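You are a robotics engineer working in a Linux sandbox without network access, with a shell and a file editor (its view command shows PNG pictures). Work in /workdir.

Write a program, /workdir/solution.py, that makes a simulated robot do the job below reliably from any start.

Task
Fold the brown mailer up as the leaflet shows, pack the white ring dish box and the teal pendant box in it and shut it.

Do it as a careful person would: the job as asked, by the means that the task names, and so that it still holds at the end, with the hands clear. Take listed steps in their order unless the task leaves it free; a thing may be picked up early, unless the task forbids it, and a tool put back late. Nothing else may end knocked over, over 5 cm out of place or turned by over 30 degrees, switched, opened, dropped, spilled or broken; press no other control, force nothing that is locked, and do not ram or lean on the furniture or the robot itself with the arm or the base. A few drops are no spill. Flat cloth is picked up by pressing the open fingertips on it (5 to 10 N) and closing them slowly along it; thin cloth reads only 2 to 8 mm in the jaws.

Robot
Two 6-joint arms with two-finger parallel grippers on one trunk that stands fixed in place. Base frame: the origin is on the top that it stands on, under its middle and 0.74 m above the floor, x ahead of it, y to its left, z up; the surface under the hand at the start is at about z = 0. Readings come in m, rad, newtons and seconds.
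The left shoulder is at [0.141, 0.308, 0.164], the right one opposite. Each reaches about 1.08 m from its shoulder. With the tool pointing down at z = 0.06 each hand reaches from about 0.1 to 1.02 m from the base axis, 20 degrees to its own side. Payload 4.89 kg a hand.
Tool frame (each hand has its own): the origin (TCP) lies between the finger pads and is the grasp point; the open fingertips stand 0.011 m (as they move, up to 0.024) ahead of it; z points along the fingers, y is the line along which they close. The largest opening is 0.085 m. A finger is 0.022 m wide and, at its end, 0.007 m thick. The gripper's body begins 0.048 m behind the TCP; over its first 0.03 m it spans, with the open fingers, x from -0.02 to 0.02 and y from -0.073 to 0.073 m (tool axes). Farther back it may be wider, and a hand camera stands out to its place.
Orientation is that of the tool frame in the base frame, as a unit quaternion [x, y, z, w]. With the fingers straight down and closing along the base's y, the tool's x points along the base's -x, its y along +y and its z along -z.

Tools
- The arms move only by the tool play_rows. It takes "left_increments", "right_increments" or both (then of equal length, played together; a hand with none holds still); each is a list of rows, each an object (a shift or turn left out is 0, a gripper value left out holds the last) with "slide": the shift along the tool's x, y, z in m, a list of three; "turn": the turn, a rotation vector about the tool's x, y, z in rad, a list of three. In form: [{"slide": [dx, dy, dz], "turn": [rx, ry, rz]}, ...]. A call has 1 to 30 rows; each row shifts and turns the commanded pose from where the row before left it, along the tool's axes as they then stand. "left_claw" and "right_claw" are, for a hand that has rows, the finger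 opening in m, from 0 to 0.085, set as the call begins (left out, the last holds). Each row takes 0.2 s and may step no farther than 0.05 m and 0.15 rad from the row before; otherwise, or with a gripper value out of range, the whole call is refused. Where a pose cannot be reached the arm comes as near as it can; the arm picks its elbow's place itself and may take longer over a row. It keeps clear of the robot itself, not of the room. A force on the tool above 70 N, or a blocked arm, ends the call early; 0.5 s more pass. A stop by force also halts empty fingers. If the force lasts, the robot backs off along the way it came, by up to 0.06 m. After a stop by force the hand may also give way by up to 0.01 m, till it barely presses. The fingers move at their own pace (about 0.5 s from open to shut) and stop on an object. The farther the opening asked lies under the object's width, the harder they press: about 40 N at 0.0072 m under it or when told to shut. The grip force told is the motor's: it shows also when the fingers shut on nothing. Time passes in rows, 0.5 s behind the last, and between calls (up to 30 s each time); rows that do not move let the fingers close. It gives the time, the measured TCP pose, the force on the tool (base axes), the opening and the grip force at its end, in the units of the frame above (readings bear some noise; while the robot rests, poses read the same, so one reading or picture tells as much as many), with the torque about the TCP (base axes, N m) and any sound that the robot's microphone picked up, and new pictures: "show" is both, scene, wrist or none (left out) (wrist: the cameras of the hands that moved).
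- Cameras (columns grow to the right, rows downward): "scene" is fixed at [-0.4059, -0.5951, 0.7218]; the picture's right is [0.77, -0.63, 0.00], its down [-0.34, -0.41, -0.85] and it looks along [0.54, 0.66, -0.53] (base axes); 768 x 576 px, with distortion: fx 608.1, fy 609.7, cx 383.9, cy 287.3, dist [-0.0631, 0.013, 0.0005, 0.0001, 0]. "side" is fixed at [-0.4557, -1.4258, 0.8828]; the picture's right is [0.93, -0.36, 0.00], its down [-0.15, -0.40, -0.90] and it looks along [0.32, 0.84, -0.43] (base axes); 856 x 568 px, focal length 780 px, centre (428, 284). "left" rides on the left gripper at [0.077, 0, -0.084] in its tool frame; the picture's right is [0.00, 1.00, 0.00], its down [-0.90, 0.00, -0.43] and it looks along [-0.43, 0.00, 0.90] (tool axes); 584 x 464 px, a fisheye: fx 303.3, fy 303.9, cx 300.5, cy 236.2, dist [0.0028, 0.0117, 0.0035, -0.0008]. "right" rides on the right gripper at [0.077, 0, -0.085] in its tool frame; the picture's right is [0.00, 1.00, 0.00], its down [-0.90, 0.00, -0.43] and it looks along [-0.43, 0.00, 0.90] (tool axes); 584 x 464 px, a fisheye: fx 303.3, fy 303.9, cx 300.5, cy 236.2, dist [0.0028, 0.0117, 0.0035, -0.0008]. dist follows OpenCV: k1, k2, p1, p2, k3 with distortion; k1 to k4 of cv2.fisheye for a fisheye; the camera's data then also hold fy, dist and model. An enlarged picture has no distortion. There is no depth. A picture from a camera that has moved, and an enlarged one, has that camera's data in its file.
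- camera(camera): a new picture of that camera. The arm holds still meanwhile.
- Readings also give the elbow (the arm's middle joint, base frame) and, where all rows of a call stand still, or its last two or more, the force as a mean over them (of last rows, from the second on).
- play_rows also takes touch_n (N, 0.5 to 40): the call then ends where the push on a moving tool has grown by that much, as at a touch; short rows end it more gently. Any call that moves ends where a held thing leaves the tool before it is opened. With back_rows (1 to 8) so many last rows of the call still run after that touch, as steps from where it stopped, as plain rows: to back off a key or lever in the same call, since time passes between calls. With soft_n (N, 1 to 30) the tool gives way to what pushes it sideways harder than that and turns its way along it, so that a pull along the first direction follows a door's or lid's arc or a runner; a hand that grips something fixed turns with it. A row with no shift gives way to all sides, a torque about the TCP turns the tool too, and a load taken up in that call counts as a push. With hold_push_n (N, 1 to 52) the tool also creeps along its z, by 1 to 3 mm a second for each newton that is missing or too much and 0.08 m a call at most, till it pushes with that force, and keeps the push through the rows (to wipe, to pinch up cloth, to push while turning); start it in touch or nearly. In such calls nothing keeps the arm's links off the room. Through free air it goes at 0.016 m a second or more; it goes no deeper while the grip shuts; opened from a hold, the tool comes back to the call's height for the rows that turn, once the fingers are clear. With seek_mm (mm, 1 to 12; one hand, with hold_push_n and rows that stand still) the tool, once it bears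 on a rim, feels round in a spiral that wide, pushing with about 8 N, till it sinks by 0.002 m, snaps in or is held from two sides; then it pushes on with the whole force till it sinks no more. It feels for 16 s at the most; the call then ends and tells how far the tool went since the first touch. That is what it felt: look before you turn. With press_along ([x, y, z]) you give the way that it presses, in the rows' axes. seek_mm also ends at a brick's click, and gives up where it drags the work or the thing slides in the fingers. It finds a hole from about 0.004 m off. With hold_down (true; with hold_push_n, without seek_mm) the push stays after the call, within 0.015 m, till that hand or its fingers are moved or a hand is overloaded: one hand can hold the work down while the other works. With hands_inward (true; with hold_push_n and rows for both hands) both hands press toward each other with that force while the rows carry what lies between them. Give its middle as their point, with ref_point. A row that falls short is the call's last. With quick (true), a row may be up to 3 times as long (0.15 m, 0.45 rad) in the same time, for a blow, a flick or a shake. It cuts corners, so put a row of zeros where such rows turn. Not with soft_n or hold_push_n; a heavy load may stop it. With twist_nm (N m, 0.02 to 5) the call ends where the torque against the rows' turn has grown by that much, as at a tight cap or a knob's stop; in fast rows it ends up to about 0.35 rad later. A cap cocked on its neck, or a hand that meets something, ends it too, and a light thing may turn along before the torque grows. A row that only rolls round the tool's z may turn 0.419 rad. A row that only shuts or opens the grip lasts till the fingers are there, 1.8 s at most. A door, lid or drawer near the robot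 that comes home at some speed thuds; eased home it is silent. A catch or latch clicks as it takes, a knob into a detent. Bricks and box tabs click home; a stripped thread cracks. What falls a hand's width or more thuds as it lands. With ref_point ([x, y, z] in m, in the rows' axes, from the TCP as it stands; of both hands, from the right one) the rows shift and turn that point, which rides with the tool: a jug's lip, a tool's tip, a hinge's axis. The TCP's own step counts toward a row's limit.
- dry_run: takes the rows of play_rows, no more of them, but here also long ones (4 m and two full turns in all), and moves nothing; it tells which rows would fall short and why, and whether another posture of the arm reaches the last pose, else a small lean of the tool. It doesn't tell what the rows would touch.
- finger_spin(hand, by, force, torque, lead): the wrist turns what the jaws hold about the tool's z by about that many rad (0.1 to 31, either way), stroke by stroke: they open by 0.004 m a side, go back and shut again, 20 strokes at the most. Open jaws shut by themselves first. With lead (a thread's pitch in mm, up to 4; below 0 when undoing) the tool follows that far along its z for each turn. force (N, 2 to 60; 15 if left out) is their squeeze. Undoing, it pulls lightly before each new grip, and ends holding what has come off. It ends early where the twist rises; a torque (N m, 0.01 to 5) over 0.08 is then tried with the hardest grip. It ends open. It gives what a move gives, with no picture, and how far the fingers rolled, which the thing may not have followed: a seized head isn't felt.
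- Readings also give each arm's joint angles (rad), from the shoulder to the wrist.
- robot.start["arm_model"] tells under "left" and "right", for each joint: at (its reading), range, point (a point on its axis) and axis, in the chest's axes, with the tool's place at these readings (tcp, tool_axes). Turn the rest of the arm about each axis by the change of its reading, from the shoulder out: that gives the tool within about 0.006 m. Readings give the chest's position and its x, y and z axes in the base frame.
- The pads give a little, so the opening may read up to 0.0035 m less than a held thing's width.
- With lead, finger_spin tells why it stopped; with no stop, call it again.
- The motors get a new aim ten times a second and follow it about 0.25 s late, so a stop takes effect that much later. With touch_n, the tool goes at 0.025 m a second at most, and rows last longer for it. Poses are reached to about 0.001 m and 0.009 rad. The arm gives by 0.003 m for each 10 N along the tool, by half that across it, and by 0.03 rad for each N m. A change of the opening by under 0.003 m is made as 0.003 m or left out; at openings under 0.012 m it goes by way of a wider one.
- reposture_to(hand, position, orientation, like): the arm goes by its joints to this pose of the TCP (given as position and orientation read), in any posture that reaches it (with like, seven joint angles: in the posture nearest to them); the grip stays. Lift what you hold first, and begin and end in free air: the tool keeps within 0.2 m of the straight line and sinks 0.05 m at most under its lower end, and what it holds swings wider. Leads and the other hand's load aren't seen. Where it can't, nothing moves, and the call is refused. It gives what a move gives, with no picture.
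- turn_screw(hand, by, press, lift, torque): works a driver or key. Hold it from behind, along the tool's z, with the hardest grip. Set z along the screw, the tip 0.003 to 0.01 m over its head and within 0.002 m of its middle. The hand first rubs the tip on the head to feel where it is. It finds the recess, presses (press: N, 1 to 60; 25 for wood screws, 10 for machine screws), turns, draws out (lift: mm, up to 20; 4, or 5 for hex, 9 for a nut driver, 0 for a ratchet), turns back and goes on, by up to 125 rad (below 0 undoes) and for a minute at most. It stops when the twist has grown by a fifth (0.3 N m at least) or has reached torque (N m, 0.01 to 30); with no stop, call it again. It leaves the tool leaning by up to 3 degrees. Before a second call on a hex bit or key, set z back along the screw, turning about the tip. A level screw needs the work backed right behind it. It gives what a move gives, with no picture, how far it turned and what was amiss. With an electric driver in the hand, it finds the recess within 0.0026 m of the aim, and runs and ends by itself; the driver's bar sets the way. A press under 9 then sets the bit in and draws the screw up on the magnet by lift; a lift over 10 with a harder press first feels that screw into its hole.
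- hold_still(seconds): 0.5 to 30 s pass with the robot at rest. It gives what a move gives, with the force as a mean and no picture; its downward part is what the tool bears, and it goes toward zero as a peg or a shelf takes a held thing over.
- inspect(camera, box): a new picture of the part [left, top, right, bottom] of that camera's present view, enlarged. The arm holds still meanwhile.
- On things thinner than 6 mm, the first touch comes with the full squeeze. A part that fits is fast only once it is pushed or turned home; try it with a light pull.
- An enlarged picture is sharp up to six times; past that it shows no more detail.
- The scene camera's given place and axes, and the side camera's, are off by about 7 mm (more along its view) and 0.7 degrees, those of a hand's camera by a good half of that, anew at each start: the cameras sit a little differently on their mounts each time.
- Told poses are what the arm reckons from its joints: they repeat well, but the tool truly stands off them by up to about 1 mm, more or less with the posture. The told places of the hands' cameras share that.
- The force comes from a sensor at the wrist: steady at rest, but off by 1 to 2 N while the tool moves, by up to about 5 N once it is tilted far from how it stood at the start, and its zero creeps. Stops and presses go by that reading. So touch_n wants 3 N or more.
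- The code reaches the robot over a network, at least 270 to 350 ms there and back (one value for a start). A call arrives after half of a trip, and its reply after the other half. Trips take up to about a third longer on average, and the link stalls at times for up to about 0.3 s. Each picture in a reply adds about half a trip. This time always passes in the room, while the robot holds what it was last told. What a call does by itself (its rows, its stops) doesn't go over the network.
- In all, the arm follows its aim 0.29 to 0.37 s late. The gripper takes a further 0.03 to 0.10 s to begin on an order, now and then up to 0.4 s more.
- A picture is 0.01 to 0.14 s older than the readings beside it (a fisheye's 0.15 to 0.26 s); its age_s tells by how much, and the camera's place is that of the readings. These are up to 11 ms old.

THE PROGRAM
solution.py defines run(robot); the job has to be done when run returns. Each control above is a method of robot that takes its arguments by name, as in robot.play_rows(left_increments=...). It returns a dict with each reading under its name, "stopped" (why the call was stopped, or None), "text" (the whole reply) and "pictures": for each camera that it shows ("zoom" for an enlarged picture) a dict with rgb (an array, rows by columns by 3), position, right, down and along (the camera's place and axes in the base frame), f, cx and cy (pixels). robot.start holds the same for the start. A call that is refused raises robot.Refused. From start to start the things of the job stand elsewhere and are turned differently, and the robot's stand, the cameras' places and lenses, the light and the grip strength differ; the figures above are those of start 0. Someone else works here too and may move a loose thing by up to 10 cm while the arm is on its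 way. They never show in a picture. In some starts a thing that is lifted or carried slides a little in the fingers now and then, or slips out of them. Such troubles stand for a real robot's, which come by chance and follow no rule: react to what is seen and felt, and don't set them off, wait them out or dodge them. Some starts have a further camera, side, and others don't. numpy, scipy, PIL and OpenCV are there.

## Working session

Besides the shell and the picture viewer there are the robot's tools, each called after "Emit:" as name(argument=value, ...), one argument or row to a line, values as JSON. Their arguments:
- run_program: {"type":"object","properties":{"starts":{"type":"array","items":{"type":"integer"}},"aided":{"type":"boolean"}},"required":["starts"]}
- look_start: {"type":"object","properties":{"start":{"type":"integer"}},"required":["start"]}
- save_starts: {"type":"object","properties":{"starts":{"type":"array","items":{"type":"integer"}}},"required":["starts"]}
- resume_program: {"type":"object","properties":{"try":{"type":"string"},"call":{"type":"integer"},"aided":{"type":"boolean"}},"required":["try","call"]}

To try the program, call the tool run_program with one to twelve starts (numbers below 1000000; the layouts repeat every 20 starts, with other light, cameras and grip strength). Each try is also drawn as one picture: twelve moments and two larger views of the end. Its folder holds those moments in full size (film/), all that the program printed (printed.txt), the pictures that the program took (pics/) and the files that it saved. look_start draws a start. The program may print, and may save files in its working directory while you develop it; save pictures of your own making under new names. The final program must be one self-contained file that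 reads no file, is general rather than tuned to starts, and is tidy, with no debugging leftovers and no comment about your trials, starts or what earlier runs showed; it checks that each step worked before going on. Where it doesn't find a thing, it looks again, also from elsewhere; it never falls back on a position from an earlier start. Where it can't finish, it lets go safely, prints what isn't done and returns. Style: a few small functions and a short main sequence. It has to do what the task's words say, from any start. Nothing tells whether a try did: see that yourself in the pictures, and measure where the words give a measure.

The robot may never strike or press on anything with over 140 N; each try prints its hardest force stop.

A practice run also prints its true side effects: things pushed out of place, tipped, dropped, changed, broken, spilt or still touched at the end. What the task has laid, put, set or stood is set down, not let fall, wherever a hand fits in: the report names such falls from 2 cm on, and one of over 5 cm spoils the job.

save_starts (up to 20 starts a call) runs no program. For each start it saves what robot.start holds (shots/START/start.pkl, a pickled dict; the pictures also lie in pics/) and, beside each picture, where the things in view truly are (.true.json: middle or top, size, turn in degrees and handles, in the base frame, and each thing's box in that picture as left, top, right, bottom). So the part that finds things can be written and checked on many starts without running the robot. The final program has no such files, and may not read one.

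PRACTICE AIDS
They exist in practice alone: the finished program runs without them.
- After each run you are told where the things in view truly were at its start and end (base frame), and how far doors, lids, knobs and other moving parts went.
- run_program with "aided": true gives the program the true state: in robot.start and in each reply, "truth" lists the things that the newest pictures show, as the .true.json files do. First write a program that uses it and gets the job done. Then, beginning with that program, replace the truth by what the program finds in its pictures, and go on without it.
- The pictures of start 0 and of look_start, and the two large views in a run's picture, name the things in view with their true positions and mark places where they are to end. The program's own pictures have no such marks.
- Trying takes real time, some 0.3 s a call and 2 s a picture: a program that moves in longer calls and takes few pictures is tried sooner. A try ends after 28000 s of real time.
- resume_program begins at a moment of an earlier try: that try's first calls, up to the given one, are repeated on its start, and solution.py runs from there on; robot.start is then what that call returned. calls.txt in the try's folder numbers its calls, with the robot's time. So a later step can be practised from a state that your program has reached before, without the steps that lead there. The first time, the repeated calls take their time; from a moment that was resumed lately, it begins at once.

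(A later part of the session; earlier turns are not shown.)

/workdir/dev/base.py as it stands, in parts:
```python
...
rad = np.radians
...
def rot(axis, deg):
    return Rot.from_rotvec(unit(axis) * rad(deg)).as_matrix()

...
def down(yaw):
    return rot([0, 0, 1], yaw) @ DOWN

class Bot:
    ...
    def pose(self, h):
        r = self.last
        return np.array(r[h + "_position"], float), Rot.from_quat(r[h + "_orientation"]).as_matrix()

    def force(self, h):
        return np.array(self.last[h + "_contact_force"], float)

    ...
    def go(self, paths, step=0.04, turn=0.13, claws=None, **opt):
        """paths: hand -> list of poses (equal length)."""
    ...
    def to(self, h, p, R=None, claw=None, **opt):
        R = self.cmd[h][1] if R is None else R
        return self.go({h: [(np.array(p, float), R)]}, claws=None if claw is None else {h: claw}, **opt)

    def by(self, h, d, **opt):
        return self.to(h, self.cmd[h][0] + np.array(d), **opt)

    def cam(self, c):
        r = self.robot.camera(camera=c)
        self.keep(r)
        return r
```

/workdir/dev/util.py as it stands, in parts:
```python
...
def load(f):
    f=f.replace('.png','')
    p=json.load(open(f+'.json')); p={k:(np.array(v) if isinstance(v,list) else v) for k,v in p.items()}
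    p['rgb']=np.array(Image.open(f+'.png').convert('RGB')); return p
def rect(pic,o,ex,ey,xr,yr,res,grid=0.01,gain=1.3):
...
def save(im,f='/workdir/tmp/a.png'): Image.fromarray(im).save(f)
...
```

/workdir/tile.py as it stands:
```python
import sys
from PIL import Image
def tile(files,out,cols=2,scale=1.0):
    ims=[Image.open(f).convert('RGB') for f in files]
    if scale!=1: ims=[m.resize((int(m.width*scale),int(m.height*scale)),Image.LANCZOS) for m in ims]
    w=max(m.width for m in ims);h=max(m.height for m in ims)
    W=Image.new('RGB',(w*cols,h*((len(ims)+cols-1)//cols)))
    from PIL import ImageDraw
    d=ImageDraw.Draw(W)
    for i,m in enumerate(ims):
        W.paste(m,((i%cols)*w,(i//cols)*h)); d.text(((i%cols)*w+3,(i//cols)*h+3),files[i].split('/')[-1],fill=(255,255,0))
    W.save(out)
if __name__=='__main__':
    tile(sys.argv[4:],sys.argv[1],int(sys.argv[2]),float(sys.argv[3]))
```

```bash
cd /workdir; ls runs/004_start19/pics/*.png | xargs -n1 basename| tr '\n' ' '; cat > tmp/g.py <<'E'
import sys; sys.path.insert(0,'/workdir/dev')
from util import *
from scipy.spatial.transform import Rotation as Rot
d='/workdir/runs/004_start19'
log=pickle.load(open(d+'/log.pkl','rb'))
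poses=[];last=None
for r in log:
    if 'right_position' in r: last=r
    else: poses.append(last)
fs=sorted(glob.glob(d+'/pics/*zoom.png'))
ims=[]
for i in range(6):
    r=poses[i];p=np.array(r['right_position']);R=Rot.from_quat(r['right_orientation']).as_matrix()
    print(r['right_grip_width'],r['stopped'],p)
    ims.append(rect(load(fs[i]),p,R[:,1] if i<4 else R[:,0],-R[:,2],(-0.11,0.11),(-0.06,0.2),0.0004,gain=2.2))
save(np.vstack([np.hstack(ims[:3]),np.hstack(ims[3:])]))
E
python3 tmp/g.py
```

```text
000_left.png 000_right.png 000_scene.png 000_side.png 005_zoom.png 008_zoom.png 012_zoom.png 015_zoom.png 018_zoom.png 019_zoom.png 022_right.png 023_zoom.png 024_zoom.png 025_zoom.png 026_zoom.png 0.0852 None [ 0.4499 -0.3002  0.2205]
0.054 None [ 0.4499 -0.3002  0.2205]
0.0252 None [ 0.4499 -0.3002  0.2205]
0.0 None [ 0.4499 -0.3002  0.2204]
0.0 None [ 0.45   -0.3002  0.2203]
0.0 None [ 0.45   -0.3002  0.2203]
```

View /workdir/tmp/a.png

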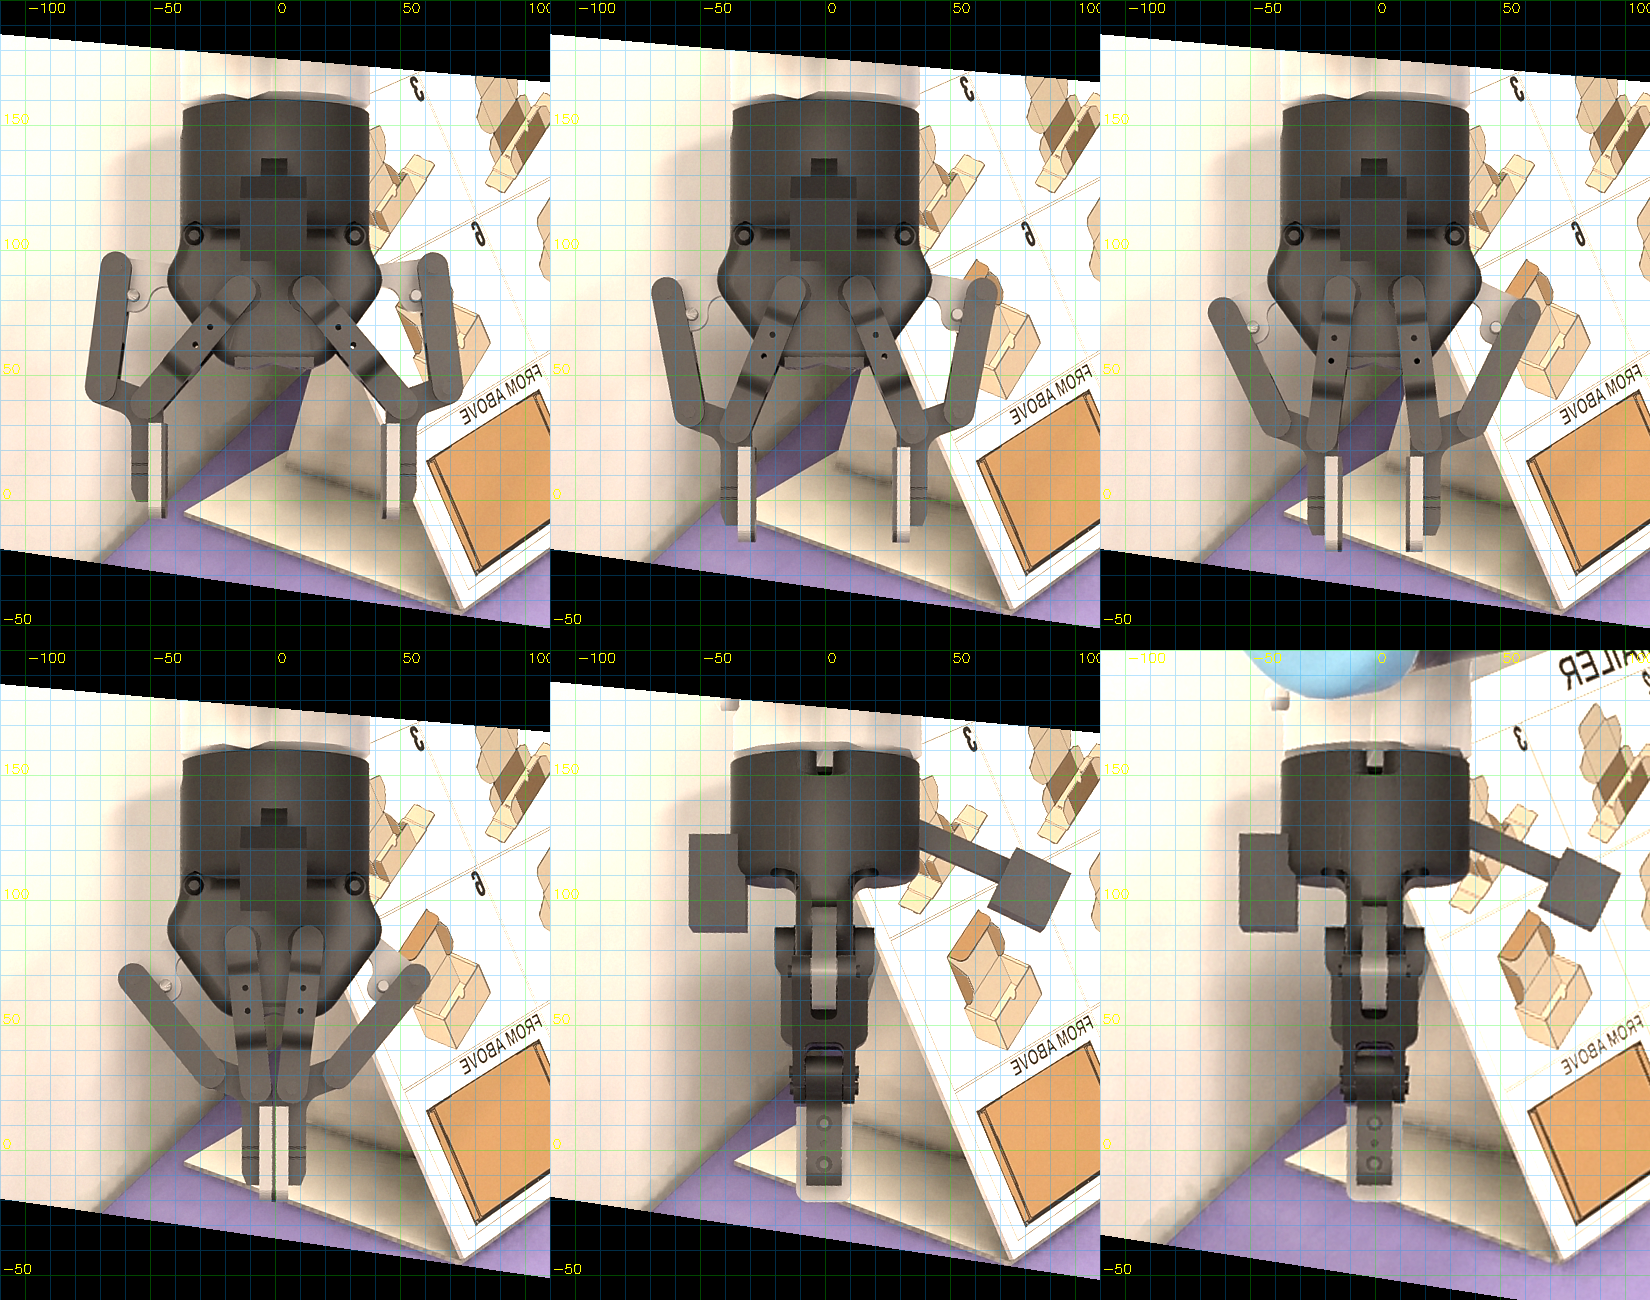

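```bash
cd /workdir; cat > tmp/g.py <<'E'
import sys; sys.path.insert(0,'/workdir/dev')
from util import *
# hinge positions in the mailer frame from all saved starts
acc={}
for i in range(20):
    seen={}
    for f in glob.glob(f'/workdir/shots/{i}/pics/*.true.json'):
        for t in json.load(open(f))['things']: seen[t['name']]=t
    m=seen['brown mailer'];c=np.array(m['centre'])[:2];a=np.radians(m['yaw'])
    if 'brown mailer tuck flap' in seen:
        d=np.array(seen['brown mailer tuck flap']['handles'][0])[:2]-c; a=np.arctan2(d[1],d[0])-np.pi/2
    R=np.array([[np.cos(a),np.sin(a)],[-np.sin(a),np.cos(a)]])
    for n,t in seen.items():
        if 'pivot' in t: acc.setdefault(n,[]).append(np.r_[R@(np.array(t['pivot'])[:2]-c),R@(np.array(t['centre'])[:2]-c)])
for n,v in sorted(acc.items()): print(n,len(v),np.mean(v,0)*1000)
d='/workdir/runs/004_start19'
a=np.radians(-106.8);ex=np.array([np.cos(a),np.sin(a),0]);ey=np.array([-np.sin(a),np.cos(a),0])
out=None
for f in ['022_right','025_zoom','024_zoom','026_zoom','023_zoom']:
    im=rect(load(d+'/pics/'+f),[0.109,0.189,0.003],ex,ey,(-0.05,0.24),(-0.13,0.29),0.0003,gain=1.6,grid=0)
    if out is None: out=im
    else: m=im.sum(2)>0; out[m]=im[m]
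g=rect({**load(d+'/pics/'+f),'rgb':np.zeros((500,500,3),'uint8')},[0.109,0.189,0.003],ex,ey,(-0.05,0.24),(-0.13,0.29),0.0003)
save(np.where(g.sum(2,keepdims=True)>0,np.clip(out*0.7+g,0,255),out).astype('uint8'))
E
python3 tmp/g.py
```

```text
brown mailer back wall 4 [ 0.3122 52.5017  0.295  83.7988]
brown mailer front wall 4 [  0.1471 -52.3093  -0.2476 -83.1903]
brown mailer left back ear 5 [ -84.9033   84.1067 -107.8209   81.8693]
brown mailer left front ear 5 [ -84.9287  -84.1561 -107.8508  -81.6338]
brown mailer left inner wall 5 [-157.0394    0.4067 -187.2646    0.3769]
brown mailer left lid wing 8 [-77.0106 163.7437 -99.7205 165.5197]
brown mailer left outer wall 3 [ -88.0233   -0.1081 -119.2097   -0.2164]
brown mailer left wall top 3 [-150.0707    0.0723 -153.5309   -0.0978]
brown mailer lid 7 [ -0.0674 114.3752  -0.0488 165.489 ]
brown mailer right back ear 5 [ 84.7058  84.4326 108.2179  82.1442]
brown mailer right front ear 4 [ 85.0079 -84.0773 108.264  -81.9687]
brown mailer right inner wall 3 [157.3823   0.2176 188.2219   0.282 ]
brown mailer right lid wing 8 [ 77.2411 164.0497  99.599  165.5704]
brown mailer right outer wall 3 [ 88.7069   0.0887 119.9063   0.3297]
brown mailer right wall top 3 [150.746    0.3942 154.1957   0.6081]
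brown mailer tuck flap 13 [ -0.1131 216.1791   0.0532 243.7809]
```

View /workdir/tmp/a.png

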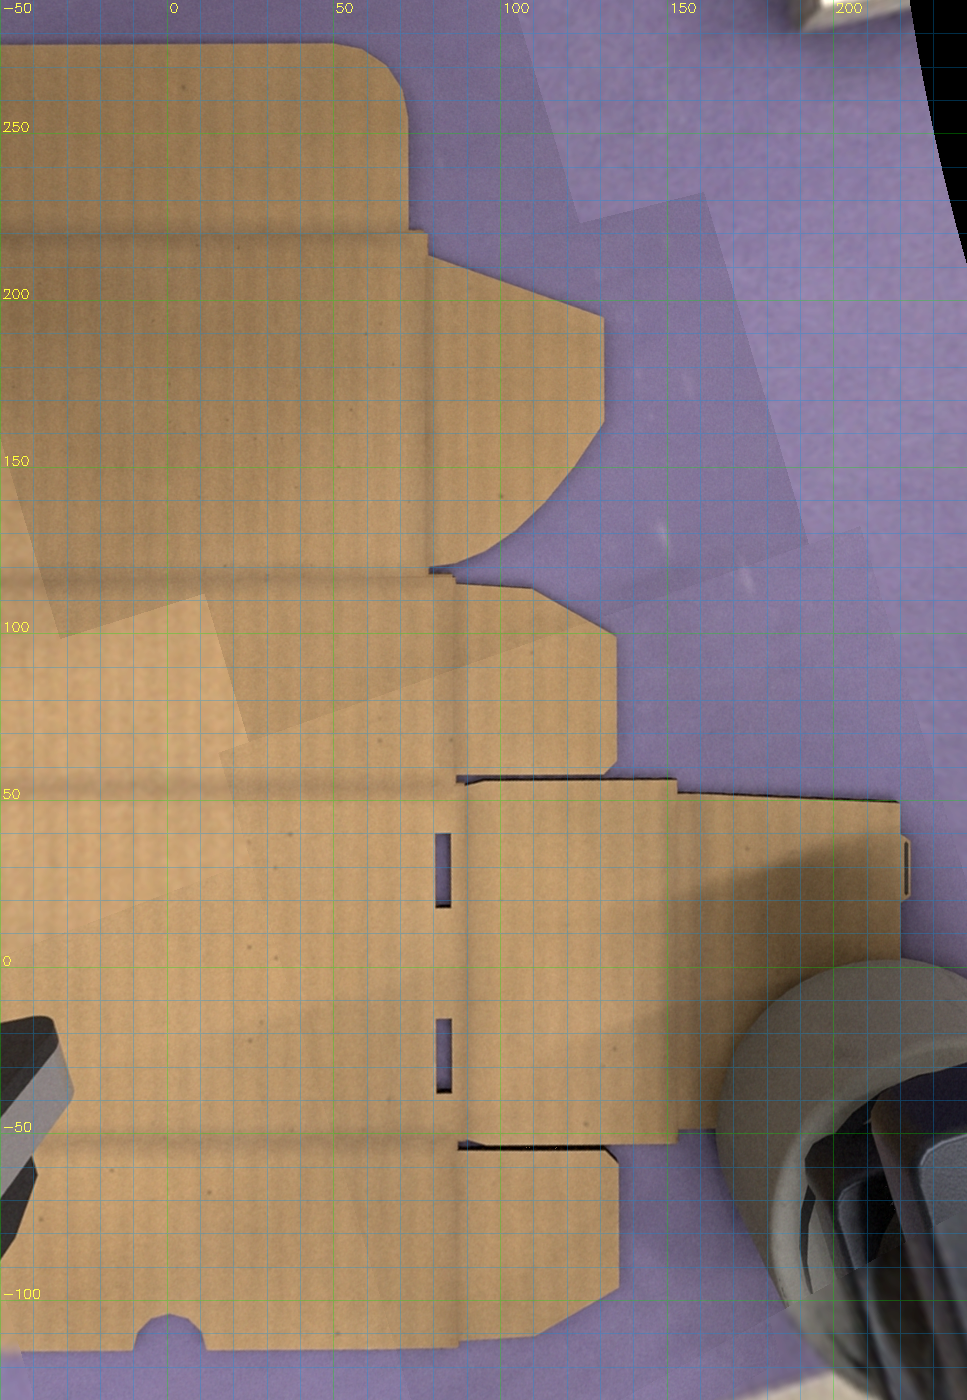

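```bash
cd /workdir
cat > dev/dbg.py <<'E'

def note(*a):
    with open("notes.txt", "a") as f:
        print(*a, file=f)

SHORT = {"front wall": "F", "back wall": "B", "lid": "L", "tuck flap": "T"}
def truth(r):
    out = {}
    for t in r.get("truth") or []:
        n = t["name"].replace("brown mailer ", "")
        if "now" in t:
            out[SHORT.get(n) or "".join(w[0] for w in n.split())] = t["now"]
        elif n == "brown mailer":
            out["M"] = (*t["centre"], t["yaw"], t.get("tilt"))
    return out

def say(b, tag, r=None):
    r = r or b.last
    s = " ".join(f"{k}={v}" for k, v in sorted(truth(r).items()) if k == "M" or abs(v) > 0.5)
    L = b.last
    extra = [f"{k}:{v}" for k, v in r.items() if not k.startswith(("left_", "right_", "chest", "left joints", "right joints")) and k not in ("text", "t", "truth", "pictures") and v]
    note(tag, f"t={L['t']}", "L", L["left_contact_force"], "R", L["right_contact_force"], s, *extra)
E
cat > dev/e3.py <<'E'

def run(robot):
    b=Bot(robot)
    Rm=rot([0,0,1],-106.8); c=np.array([0.109,0.189,0])
    W=lambda u,v,z: c+Rm@np.array([u,v,z])
    def tip(p,R,off=(0,0,0.024)): return p-R@np.array(off)
    RL=Rm@rot([0,1,0],-20)@down(90)
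    RR=Rm@rot([0,1,0],15)@down(-90)   # camera on +v side
    oL=(0,0.007,0.024); oR=(-0.011,0.007,0.024)
    r=b.go({"left":[(b.cmd["left"][0]*[1,1,0]+[0,0,.4],down(0)),(tip(W(-0.04,0.14,0.35),RL),RL),(tip(W(-0.04,0.14,0.012),RL,oL),RL)],
            "right":[(b.cmd["right"][0]*[1,1,0]+[0,0,.4],down(20)),([0.33,-0.05,0.3],down(120)),(tip(W(0.03,0.28,0.012),RR,oR),RR)]},show="both")
    say(b,"there")
    b.by("left",[0,0,-0.02],touch_n=8); say(b,"Ltouch"); note(b.pose("left")[0]+b.pose("left")[1]@oL)
    b.by("right",[0,0,-0.02],touch_n=3,step=0.002); say(b,"Rtouch"); q=b.pose("right")[0]+b.pose("right")[1]@oR; note(q)
    z=q[2]+0.0003*b.force("right")[2]+0.0005
    b.to("right",tip(W(0.03,0.28,z),RR,oR),RR); say(b,"up"); note(b.pose("right")[0]+b.pose("right")[1]@oR)
    b.to("right",tip(W(0.03,0.26,z),RR,oR),RR,touch_n=3,step=0.002); say(b,"edge"); q=Rm.T@(b.pose("right")[0]+b.pose("right")[1]@oR-c); note(q)
    L=q[1]-0.2162-0.0005
    def at(a,L=L): return tip(W(0.03,0.2162+L*np.cos(rad(a))+0.0015*np.sin(rad(a)),z+L*np.sin(rad(a))),RR,oR),RR
    a0=0
    for a in (5,15,30,45,60):
        b.go({"right":[at(x) for x in np.linspace(a0,a,4)[1:]]}); a0=a; say(b,f"arc{a}")
    say(b,"pic",b.cam("scene"))
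    b.by("right",Rm@[0,0.04,0],step=0.01,show="both"); say(b,"rel")
    b.last=robot.hold_still(seconds=10); say(b,"wait")
    say(b,"pic",b.cam("scene"))
E
./mk dev/base.py dev/cam.py dev/dbg.py dev/e3.py
```

```text
(no output)
```

Emit:
run_program(
  starts=[19],
  aided=true,
)

```text
start 19: the program ran to its end; ended at 38 s after 14 calls; force stops 0; side effects: parcel left dust is still touched; picture: runs/005_start19/film.png
truly, at the start (base frame, m): brown mailer middle [0.109, 0.189, 0.002], turned -107.0 degrees; white ring dish box middle [0.34, -0.127, 0.01], turned -95.0 degrees; brown mailer inside top [0.113, 0.188, 0.003], turned -107.0 degrees; teal pendant box middle [0.284, -0.259, 0.009], turned 1.0 degrees; mailer leaflet middle [0.52, 0.223, 0.133], turned -77.0 degrees; brown mailer tuck flap middle [0.342, 0.118, 0.002], turned to -0.0 degrees (shut 90.0, open 0.0); brown mailer left lid wing middle [0.296, 0.236, 0.002], turned to 0.0 degrees (shut 90.0, open 0.0); brown mailer right lid wing middle [0.239, 0.046, 0.002], turned to 0.0 degrees (shut 90.0, open 0.0)
truly, at the end (base frame, m): brown mailer middle [0.108, 0.187, 0.002], turned -107.0 degrees; white ring dish box middle [0.34, -0.127, 0.01], turned -95.0 degrees; brown mailer inside top [0.112, 0.186, 0.003], turned -107.0 degrees; teal pendant box middle [0.284, -0.259, 0.009], turned 1.0 degrees; brown mailer lid middle [0.267, 0.139, 0.002], turned to 0.0 degrees (shut 90.0, open 0.0); brown mailer left lid wing middle [0.296, 0.235, 0.002], turned to 0.0 degrees (shut 90.0, open 0.0); brown mailer back wall middle [0.189, 0.163, 0.002], turned to -0.0 degrees (shut 90.0, open 0.0); brown mailer tuck flap middle [0.342, 0.117, 0.002], turned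 to -0.0 degrees (shut 90.0, open 0.0); brown mailer left back ear middle [0.218, 0.267, 0.002], turned to 0.1 degrees (shut 90.0, open 0.0); brown mailer right lid wing middle [0.238, 0.044, 0.002], turned to 0.0 degrees (shut 90.0, open 0.0); brown mailer left outer wall middle [0.143, 0.302, 0.002], turned to 0.0 degrees (shut 90.0, open 0.0); brown mailer right back ear middle [0.156, 0.06, 0.002], turned to 0.0 degrees (shut 90.0, open 0.0); brown mailer left wall top middle [0.153, 0.335, 0.002], turned to -0.0 degrees (shut 90.0, open 0.0); mailer leaflet middle [0.52, 0.223, 0.133], turned -77.0 degrees; brown mailer left inner wall middle [0.163, 0.367, 0.002], turned to -0.0 degrees (shut 90.0, open 0.0); brown mailer right outer wall middle [0.074, 0.073, 0.002], turned to -0.0 degrees (shut 90.0, open 0.0)
truly, parts that move: brown mailer tuck flap turns from 90 (shut) to 0 (open) degrees: -0 at the start, -0 to -0 on the way, -0 at the end; brown mailer left lid wing turns from 90 (shut) to 0 (open) degrees: 0 at the start, 0 to 0 on the way, 0 at the end; brown mailer right lid wing turns from 90 (shut) to 0 (open) degrees: 0 at the start, 0 to 0 on the way, 0 at the end; brown mailer lid turns from 90 (shut) to 0 (open) degrees: -0 at the start, -0 to -0 on the way, 0 at the end; brown mailer back wall turns from 90 (shut) to 0 (open) degrees: -0 at the start, -0 to -0 on the way, -0 at the end; brown mailer left back ear turns from 90 (shut) to 0 (open) degrees: 0 at the start, 0 to 0.1 on the way, 0.1 at the end; brown mailer left outer wall turns from 90 (shut) to 0 (open) degrees: -0 at the start, -0 to -0 on the way, 0 at the end; brown mailer right back ear turns from 90 (shut) to 0 (open) degrees: 0 at the start, 0 to 0 on the way, 0 at the end
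```

```bash
cd /workdir; cat > last <<'E'
#!/bin/bash
ls -d /workdir/runs/* | sort -V | tail -${1:-1} | head -1
E
chmod +x last; cat $(./last)/notes.txt; python3 tile.py tmp/a.png 3 0.8 $(ls $(./last)/pics/*.png | tail -n +5 | head -6)
```

```text
there t=6.3 L [0.1, 0.4, -0.1] R [0.2, 0.1, 1.2] M=(0.109, 0.189, 0.002, -107.0, 0)
Ltouch t=8.6 L [-0.1, -0.5, 0.5] R [0.5, -0.4, 1.8] M=(0.108, 0.186, 0.002, -107.0, 0) stopped:stopped in row 1 (left hand): the force on the tool changed by as much as was asked; the commanded pose now lies on the row's line, as far along as the tool got stopped in row 1 (left hand):the force on the tool changed by as much as was asked; the commanded pose now lies on the row's line, as far along as the tool got
[0.2547 0.1872 0.0027]
Rtouch t=11.5 L [-0.1, -0.3, 0.8] R [0.1, 0.4, 2.2] M=(0.108, 0.186, 0.002, -107.0, 0) stopped:stopped in row 10 (right hand): the force on the tool changed by as much as was asked; the commanded pose now lies on the row's line, as far along as the tool got stopped in row 10 (right hand):the force on the tool changed by as much as was asked; the commanded pose now lies on the row's line, as far along as the tool got
[ 0.3685  0.0795 -0.0021]
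up t=12.8 L [-0.2, -0.3, 0.8] R [0.2, 0.1, 1.0] M=(0.109, 0.186, 0.002, -107.0, 0)
[ 0.3681  0.0795 -0.0012]
edge t=15.8 L [0.1, -0.4, 0.8] R [0.0, -0.3, 2.9] M=(0.108, 0.187, 0.002, -107.0, 0) stopped:stopped in row 10 (right hand): the force on the tool changed by as much as was asked; the commanded pose now lies on the row's line, as far along as the tool got stopped in row 10 (right hand):the force on the tool changed by as much as was asked; the commanded pose now lies on the row's line, as far along as the tool got
[0.0298 0.2631 0.    ]
arc5 t=17.4 L [0.2, -0.4, 0.8] R [0.2, 0.4, 0.8] M=(0.108, 0.187, 0.002, -107.0, 0)
arc15 t=18.9 L [-0.1, -0.4, 0.8] R [0.0, 0.5, 0.8] M=(0.108, 0.187, 0.002, -107.0, 0)
arc30 t=20.6 L [0.1, -0.5, 0.9] R [0.5, 0.0, 0.4] M=(0.108, 0.187, 0.002, -107.0, 0)
arc45 t=22.2 L [0.1, -0.4, 0.8] R [0.5, 0.4, -0.1] M=(0.108, 0.187, 0.002, -107.0, 0)
arc60 t=23.8 L [0.0, -0.4, 1.0] R [0.7, 0.4, 0.3] M=(0.108, 0.187, 0.002, -107.0, 0)
pic t=23.8 L [0.0, -0.4, 1.0] R [0.7, 0.4, 0.3] M=(0.108, 0.187, 0.002, -107.0, 0)
rel t=26.1 L [-0.2, -0.4, 1.1] R [-0.5, 0.7, 0.8] M=(0.108, 0.187, 0.002, -107.0, 0)
wait t=37.4 L [0.1, -0.4, 1.0] R [-0.8, 0.3, 0.8] M=(0.108, 0.187, 0.002, -107.0, 0)
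pic t=37.4 L [0.1, -0.4, 1.0] R [-0.8, 0.3, 0.8] M=(0.108, 0.187, 0.002, -107.0, 0)
```

View /workdir/tmp/a.png

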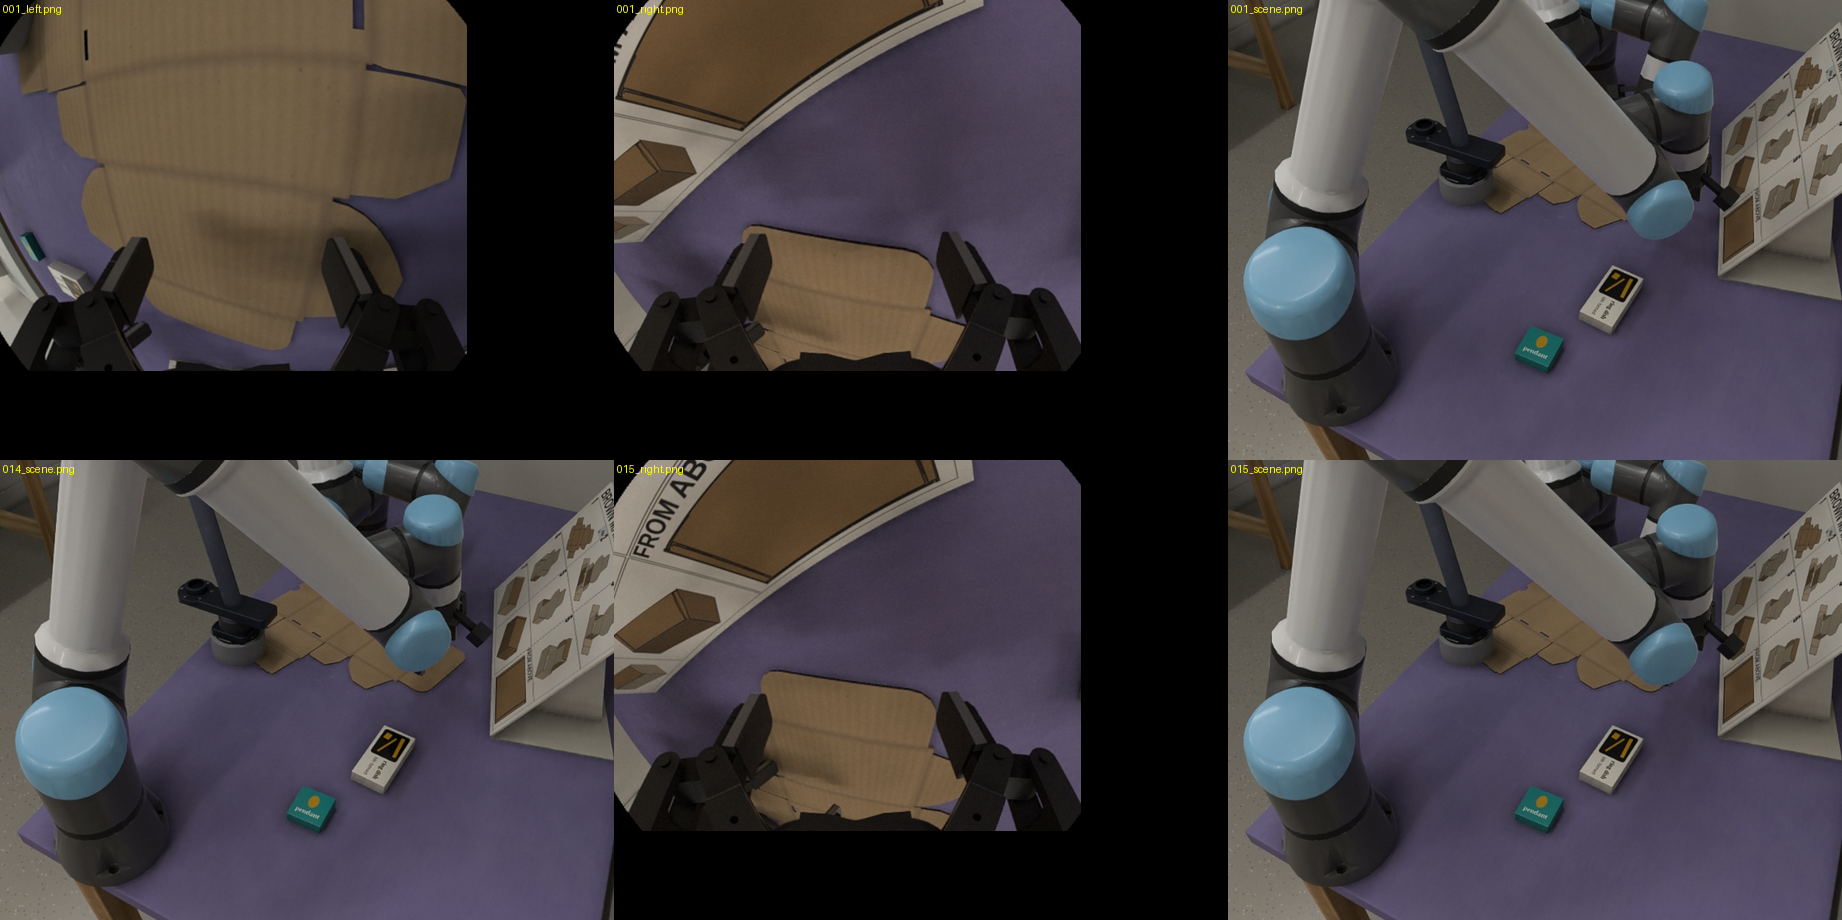

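```bash
cd /workdir; sed -i 's/RR)\]},show="both")/RR)]},show="both",claws={"left":0,"right":0})/; s/note(b.pose("left")\[0\]+b.pose("left")\[1\]@oL)/&; b.by("left",[0,0,-0.003]); say(b,"press")/; s/L=q\[1\]-0.2162-0.0005/L=q[1]-0.2162-0.0012/' dev/e3.py
python3 - <<'E'
s=open('/workdir/dev/dbg.py').read()
s=s.replace('''extra = [f"{k}:{v}" for k, v in r.items() if not k.startswith(("left_", "right_", "chest", "left joints", "right joints"))''','''extra = [f"{k}:{str(v)[:90]}" for k, v in r.items() if not k.startswith(("left_", "right_", "chest", "left joints", "right joints", "stopped in"))''')
open('/workdir/dev/dbg.py','w').write(s)
E
./mk dev/base.py dev/cam.py dev/dbg.py dev/e3.py
```

```text
(no output)
```

Emit:
run_program(
  starts=[19],
  aided=true,
)

```text
start 19: the program ran to its end; ended at 38 s after 15 calls; force stops 0; side effects: parcel lid is still touched; picture: runs/006_start19/film.png
truly, at the start (base frame, m): brown mailer middle [0.109, 0.189, 0.002], turned -107.0 degrees; white ring dish box middle [0.34, -0.127, 0.01], turned -95.0 degrees; brown mailer inside top [0.113, 0.188, 0.003], turned -107.0 degrees; teal pendant box middle [0.284, -0.259, 0.009], turned 1.0 degrees; mailer leaflet middle [0.52, 0.223, 0.133], turned -77.0 degrees; brown mailer tuck flap middle [0.342, 0.118, 0.002], turned to -0.0 degrees (shut 90.0, open 0.0); brown mailer left lid wing middle [0.296, 0.236, 0.002], turned to 0.0 degrees (shut 90.0, open 0.0); brown mailer right lid wing middle [0.239, 0.046, 0.002], turned to 0.0 degrees (shut 90.0, open 0.0)
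truly, at the end (base frame, m): brown mailer middle [0.108, 0.191, 0.002], turned -107.0 degrees; white ring dish box middle [0.34, -0.127, 0.01], turned -95.0 degrees; brown mailer inside top [0.112, 0.19, 0.003], turned -107.0 degrees; teal pendant box middle [0.284, -0.259, 0.009], turned 1.0 degrees; brown mailer lid middle [0.266, 0.141, 0.002], turned to 0.0 degrees (shut 90.0, open 0.0); brown mailer left lid wing middle [0.296, 0.237, 0.002], turned to 0.1 degrees (shut 90.0, open 0.0); brown mailer back wall middle [0.188, 0.166, 0.002], turned to -0.0 degrees (shut 90.0, open 0.0); brown mailer left back ear middle [0.219, 0.269, 0.002], turned to 0.1 degrees (shut 90.0, open 0.0); brown mailer tuck flap middle [0.341, 0.118, 0.002], turned to 0.2 degrees (shut 90.0, open 0.0); brown mailer right lid wing middle [0.236, 0.046, 0.002], turned to 0.0 degrees (shut 90.0, open 0.0); brown mailer right back ear middle [0.154, 0.063, 0.002], turned to 0.0 degrees (shut 90.0, open 0.0); brown mailer left outer wall middle [0.144, 0.305, 0.002], turned to 0.0 degrees (shut 90.0, open 0.0); brown mailer left wall top middle [0.154, 0.338, 0.002], turned to -0.0 degrees (shut 90.0, open 0.0); mailer leaflet middle [0.52, 0.223, 0.133], turned -77.0 degrees; brown mailer left inner wall middle [0.164, 0.37, 0.002], turned to -0.0 degrees (shut 90.0, open 0.0); brown mailer right outer wall middle [0.072, 0.077, 0.002], turned to 0.0 degrees (shut 90.0, open 0.0)
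truly, parts that move: brown mailer tuck flap turns from 90 (shut) to 0 (open) degrees: -0 at the start, -0 to 0.2 on the way, 0.2 at the end; brown mailer left lid wing turns from 90 (shut) to 0 (open) degrees: 0 at the start, 0 to 0.1 on the way, 0.1 at the end; brown mailer right lid wing turns from 90 (shut) to 0 (open) degrees: 0 at the start, 0 to 0 on the way, 0 at the end; brown mailer lid turns from 90 (shut) to 0 (open) degrees: -0 at the start, -0 to -0 on the way, 0 at the end; brown mailer back wall turns from 90 (shut) to 0 (open) degrees: -0 at the start, -0 to -0 on the way, -0 at the end; brown mailer left back ear turns from 90 (shut) to 0 (open) degrees: 0 at the start, 0 to 0.1 on the way, 0.1 at the end; brown mailer left outer wall turns from 90 (shut) to 0 (open) degrees: -0 at the start, -0 to -0 on the way, 0 at the end; brown mailer right back ear turns from 90 (shut) to 0 (open) degrees: 0 at the start, 0 to 0 on the way, 0 at the end
```

```bash
cd /workdir; cat $(./last)/notes.txt; python3 tile.py tmp/a.png 3 0.6 $(ls $(./last)/pics/*.png | tail -n +5 | head -6)
```

```text
there t=6.3 L [0.4, 0.7, -0.4] R [0.4, -0.2, 1.4] M=(0.109, 0.189, 0.002, -107.0, 0)
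Ltouch t=8.7 L [-0.2, 0.7, 3.0] R [0.2, -0.6, 1.2] M=(0.109, 0.189, 0.002, -107.0, 0) stopped:stopped in row 1 (left hand): the force on the tool changed by as much as was asked; the c
[0.2546 0.1866 0.0015]
press t=9.9 L [-2.3, 1.1, 8.9] R [0.2, -0.5, 1.3] M=(0.109, 0.189, 0.002, -107.0, 0)
Rtouch t=12.7 L [-0.4, 0.2, 2.8] R [0.5, 0.0, 1.6] M=(0.109, 0.189, 0.002, -107.0, 0) stopped:stopped in row 10 (right hand): the force on the tool changed by as much as was asked; the
[ 0.3685  0.08   -0.0008]
up t=13.9 L [-0.4, 0.3, 2.6] R [0.4, 0.2, 0.7] M=(0.109, 0.189, 0.002, -107.0, 0)
[ 0.3684  0.08   -0.0002]
edge t=16.0 L [-0.1, 0.4, 1.1] R [1.3, 0.4, 0.8] M=(0.108, 0.191, 0.002, -107.0, 0) stopped:stopped in row 6 (right hand): the force on the tool changed by as much as was asked; the 
[0.0294 0.2717 0.0001]
arc5 t=17.7 L [0.2, 0.4, 0.9] R [0.4, 0.4, -0.1] M=(0.108, 0.191, 0.002, -107.0, 0)
arc15 t=19.3 L [0.3, 0.3, 0.7] R [0.4, 0.2, 0.5] M=(0.108, 0.191, 0.002, -107.0, 0)
arc30 t=20.9 L [0.1, 0.3, 0.6] R [0.0, 0.1, 0.2] M=(0.108, 0.191, 0.002, -107.0, 0)
arc45 t=22.6 L [0.2, 0.6, 0.8] R [0.1, 0.0, 0.6] M=(0.108, 0.191, 0.002, -107.0, 0)
arc60 t=24.2 L [0.0, 0.3, 0.7] R [0.2, -0.1, 1.0] M=(0.108, 0.191, 0.002, -107.0, 0)
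pic t=24.2 L [0.0, 0.3, 0.7] R [0.2, -0.1, 1.0] M=(0.108, 0.191, 0.002, -107.0, 0)
rel t=26.6 L [0.0, 0.3, 0.8] R [-0.2, 0.5, 1.1] M=(0.108, 0.191, 0.002, -107.0, 0)
wait t=37.8 L [0.1, 0.2, 0.9] R [-0.2, 0.5, 1.1] M=(0.108, 0.191, 0.002, -107.0, 0)
pic t=37.8 L [0.1, 0.2, 0.9] R [-0.2, 0.5, 1.1] M=(0.108, 0.191, 0.002, -107.0, 0)
```

```bash
cd /workdir; cat > dev/e3.py <<'E'

def run(robot):
    b=Bot(robot)
    Rm=rot([0,0,1],-106.8); c=np.array([0.109,0.189,0])
    W=lambda u,v,z: c+Rm@np.array([u,v,z])
    def tip(p,R,off=(0,0,0.024)): return p-R@np.array(off)
    RL=Rm@rot([0,1,0],-20)@down(90)
    RR=Rm@rot([0,1,0],15)@down(-90)   # camera on +v side
    oL=(0,0.007,0.024); oR=(-0.011,0.007,0.024)
    r=b.go({"left":[(b.cmd["left"][0]*[1,1,0]+[0,0,.4],down(0)),(tip(W(-0.05,0.13,0.35),RL),RL),(tip(W(-0.05,0.13,0.012),RL,oL),RL)],
            "right":[(b.cmd["right"][0]*[1,1,0]+[0,0,.4],down(20)),([0.33,-0.05,0.3],down(120)),(tip(W(0.03,0.28,0.012),RR,oR),RR)]},show="both",claws={"left":0,"right":0})
    say(b,"there")
    def where(): return Rm.T@(b.pose("right")[0]+b.pose("right")[1]@oR-c)*1000, Rm.T@b.force("right")
    b.to("left",tip(W(-0.05,0.13,-0.003),RL,oL),step=0.003); say(b,"press");note(b.pose("left")[0]+b.pose("left")[1]@oL)
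    z=0.0
    b.to("right",tip(W(0.03,0.28,z),RR,oR),RR,step=0.003); say(b,"up"); note(where())
    for v in (0.273,0.272,0.271,0.270,0.269):
        b.to("right",tip(W(0.03,v,z),RR,oR),RR,step=0.002); say(b,f"edge{v}"); note(where())
    L=0.269-0.2162
    def at(a,L=L): return tip(W(0.03,0.2162+L*np.cos(rad(a))+0.0015*np.sin(rad(a)),z+L*np.sin(rad(a))),RR,oR),RR
    a0=0
    for a in (2,5,10,15,30,45,60):
        b.go({"right":[at(x) for x in np.linspace(a0,a,4)[1:]]}); a0=a; say(b,f"arc{a}"); note(where())
    b.by("right",Rm@[0,0.04,0],step=0.01,show="both"); say(b,"rel")
    b.last=robot.hold_still(seconds=10); say(b,"wait")
E
./mk dev/base.py dev/cam.py dev/dbg.py dev/e3.py
```

```text
(no output)
```

Emit:
run_program(
  starts=[19],
  aided=true,
)

```text
start 19: the program ran to its end; ended at 42 s after 17 calls; force stops 0; side effects: parcel lid is still touched; picture: runs/007_start19/film.png
truly, at the start (base frame, m): brown mailer middle [0.109, 0.189, 0.002], turned -107.0 degrees; white ring dish box middle [0.34, -0.127, 0.01], turned -95.0 degrees; brown mailer inside top [0.113, 0.188, 0.003], turned -107.0 degrees; teal pendant box middle [0.284, -0.259, 0.009], turned 1.0 degrees; mailer leaflet middle [0.52, 0.223, 0.133], turned -77.0 degrees; brown mailer tuck flap middle [0.342, 0.118, 0.002], turned to -0.0 degrees (shut 90.0, open 0.0); brown mailer left lid wing middle [0.296, 0.236, 0.002], turned to 0.0 degrees (shut 90.0, open 0.0); brown mailer right lid wing middle [0.239, 0.046, 0.002], turned to 0.0 degrees (shut 90.0, open 0.0)
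truly, at the end (base frame, m): brown mailer middle [0.107, 0.191, 0.002], turned -107.0 degrees; white ring dish box middle [0.34, -0.127, 0.01], turned -95.0 degrees; brown mailer inside top [0.111, 0.19, 0.003], turned -107.0 degrees; teal pendant box middle [0.284, -0.259, 0.009], turned 1.0 degrees; brown mailer left lid wing middle [0.295, 0.237, 0.002], turned to 0.0 degrees (shut 90.0, open 0.0); brown mailer lid middle [0.265, 0.142, 0.002], turned to 0.0 degrees (shut 90.0, open 0.0); brown mailer back wall middle [0.187, 0.166, 0.002], turned to -0.0 degrees (shut 90.0, open 0.0); brown mailer left back ear middle [0.218, 0.27, 0.002], turned to 0.0 degrees (shut 90.0, open 0.0); brown mailer tuck flap middle [0.339, 0.119, 0.002], turned to 0.1 degrees (shut 90.0, open 0.0); brown mailer left outer wall middle [0.143, 0.305, 0.002], turned to 0.0 degrees (shut 90.0, open 0.0); brown mailer right lid wing middle [0.235, 0.047, 0.002], turned to 0.0 degrees (shut 90.0, open 0.0); brown mailer right back ear middle [0.153, 0.064, 0.002], turned to 0.0 degrees (shut 90.0, open 0.0); brown mailer left wall top middle [0.153, 0.338, 0.002], turned to -0.0 degrees (shut 90.0, open 0.0); brown mailer left inner wall middle [0.163, 0.37, 0.002], turned to 0.0 degrees (shut 90.0, open 0.0); mailer leaflet middle [0.52, 0.223, 0.133], turned -77.0 degrees; brown mailer right outer wall middle [0.071, 0.077, 0.002], turned to -0.0 degrees (shut 90.0, open 0.0)
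truly, parts that move: brown mailer tuck flap turns from 90 (shut) to 0 (open) degrees: -0 at the start, -0 to 0.1 on the way, 0.1 at the end; brown mailer left lid wing turns from 90 (shut) to 0 (open) degrees: 0 at the start, 0 to 0 on the way, 0 at the end; brown mailer right lid wing turns from 90 (shut) to 0 (open) degrees: 0 at the start, 0 to 0 on the way, 0 at the end; brown mailer lid turns from 90 (shut) to 0 (open) degrees: -0 at the start, -0 to -0 on the way, 0 at the end; brown mailer back wall turns from 90 (shut) to 0 (open) degrees: -0 at the start, -0 to -0 on the way, -0 at the end; brown mailer left back ear turns from 90 (shut) to 0 (open) degrees: 0 at the start, 0 to 0 on the way, 0 at the end; brown mailer left outer wall turns from 90 (shut) to 0 (open) degrees: -0 at the start, -0 to -0 on the way, 0 at the end; brown mailer left wall top turns from 90 (shut) to 0 (open) degrees: 0 at the start, 0 to 0 on the way, -0 at the end
```

```bash
cd /workdir; cat $(./last)/notes.txt
```

```text
there t=6.3 L [0.4, 0.7, -0.4] R [0.3, -0.2, 1.4] M=(0.109, 0.189, 0.002, -107.0, 0)
press t=8.9 L [0.5, -0.1, 1.8] R [0.0, -0.6, 1.8] M=(0.109, 0.189, 0.002, -107.0, 0)
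[0.2489 0.1992 0.0017]
up t=10.8 L [0.7, -0.2, 1.8] R [0.3, 0.0, 1.2] M=(0.109, 0.189, 0.002, -107.0, 0)
(array([ 29.3784, 279.6387,   1.1159]), array([-0.0867,  0.2872,  1.2   ]))
edge0.273 t=12.7 L [1.0, -0.1, 1.7] R [0.2, 0.4, 0.6] M=(0.109, 0.189, 0.002, -107.0, 0)
(array([ 29.3045, 272.6177,   0.9159]), array([-0.4407,  0.0759,  0.6   ]))
edge0.272 t=13.9 L [0.9, -0.1, 1.8] R [0.2, 0.2, 0.5] M=(0.109, 0.189, 0.002, -107.0, 0)
(array([ 29.3045, 272.6177,   0.9159]), array([-0.2493,  0.1337,  0.5   ]))
edge0.271 t=15.1 L [-0.2, 0.6, 1.9] R [1.6, -1.2, 0.1] M=(0.109, 0.189, 0.002, -107.0, 0)
(array([ 29.2591, 271.8215,   0.8913]), array([0.6863, 1.8785, 0.1   ]))
edge0.27 t=16.3 L [-0.1, 0.7, 1.8] R [2.2, -1.2, 0.4] M=(0.108, 0.19, 0.002, -107.0, 0)
(array([ 29.4434, 270.5192,   0.8913]), array([0.5129, 2.4529, 0.4   ]))
edge0.269 t=17.5 L [0.3, 0.7, 1.9] R [1.6, -1.3, 0.7] M=(0.107, 0.191, 0.002, -107.0, 0)
(array([ 29.3405, 269.1302,   0.9913]), array([0.7821, 1.9075, 0.7   ]))
arc2 t=19.1 L [0.2, 0.7, 2.0] R [0.7, 0.2, 0.2] M=(0.107, 0.191, 0.002, -107.0, 0)
(array([ 29.5213, 269.1316,   2.5159]), array([-0.3938,  0.6123,  0.2   ]))
arc5 t=20.8 L [0.2, 0.6, 1.9] R [0.6, 0.2, 0.5] M=(0.107, 0.191, 0.002, -107.0, 0)
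(array([ 29.5213, 269.1316,   5.5159]), array([-0.3649,  0.5166,  0.5   ]))
arc10 t=22.4 L [0.4, 0.5, 1.8] R [0.8, 0.1, -0.1] M=(0.107, 0.191, 0.002, -107.0, 0)
(array([ 29.4834, 268.9113,   9.9159]), array([-0.327,  0.737, -0.1  ]))
arc15 t=24.0 L [0.4, 0.7, 1.8] R [0.5, 0.3, -0.2] M=(0.107, 0.191, 0.002, -107.0, 0)
(array([ 29.6966, 267.5132,  14.9159]), array([-0.4317,  0.392 , -0.2   ]))
arc30 t=25.6 L [0.4, 0.5, 2.2] R [0.3, -0.1, 0.3] M=(0.107, 0.191, 0.002, -107.0, 0)
(array([ 28.9869, 262.5983,  27.4159]), array([0.009 , 0.3161, 0.3   ]))
arc45 t=27.2 L [0.5, 0.7, 2.1] R [0.5, -0.1, 0.0] M=(0.107, 0.191, 0.002, -107.0, 0)
(array([ 29.3267, 254.5531,  38.5159]), array([-0.0488,  0.5076,  0.    ]))
arc60 t=28.8 L [0.5, 0.5, 2.1] R [0.5, -0.2, 0.1] M=(0.107, 0.191, 0.002, -107.0, 0)
(array([ 29.2872, 244.3043,  46.9159]), array([0.0469, 0.5365, 0.1   ]))
rel t=30.7 L [0.2, 0.6, 2.0] R [-0.3, -0.4, 1.5] M=(0.107, 0.191, 0.002, -107.0, 0)
wait t=42.0 L [0.2, 0.4, 2.0] R [0.1, -0.8, 1.4] M=(0.107, 0.191, 0.002, -107.0, 0)
```

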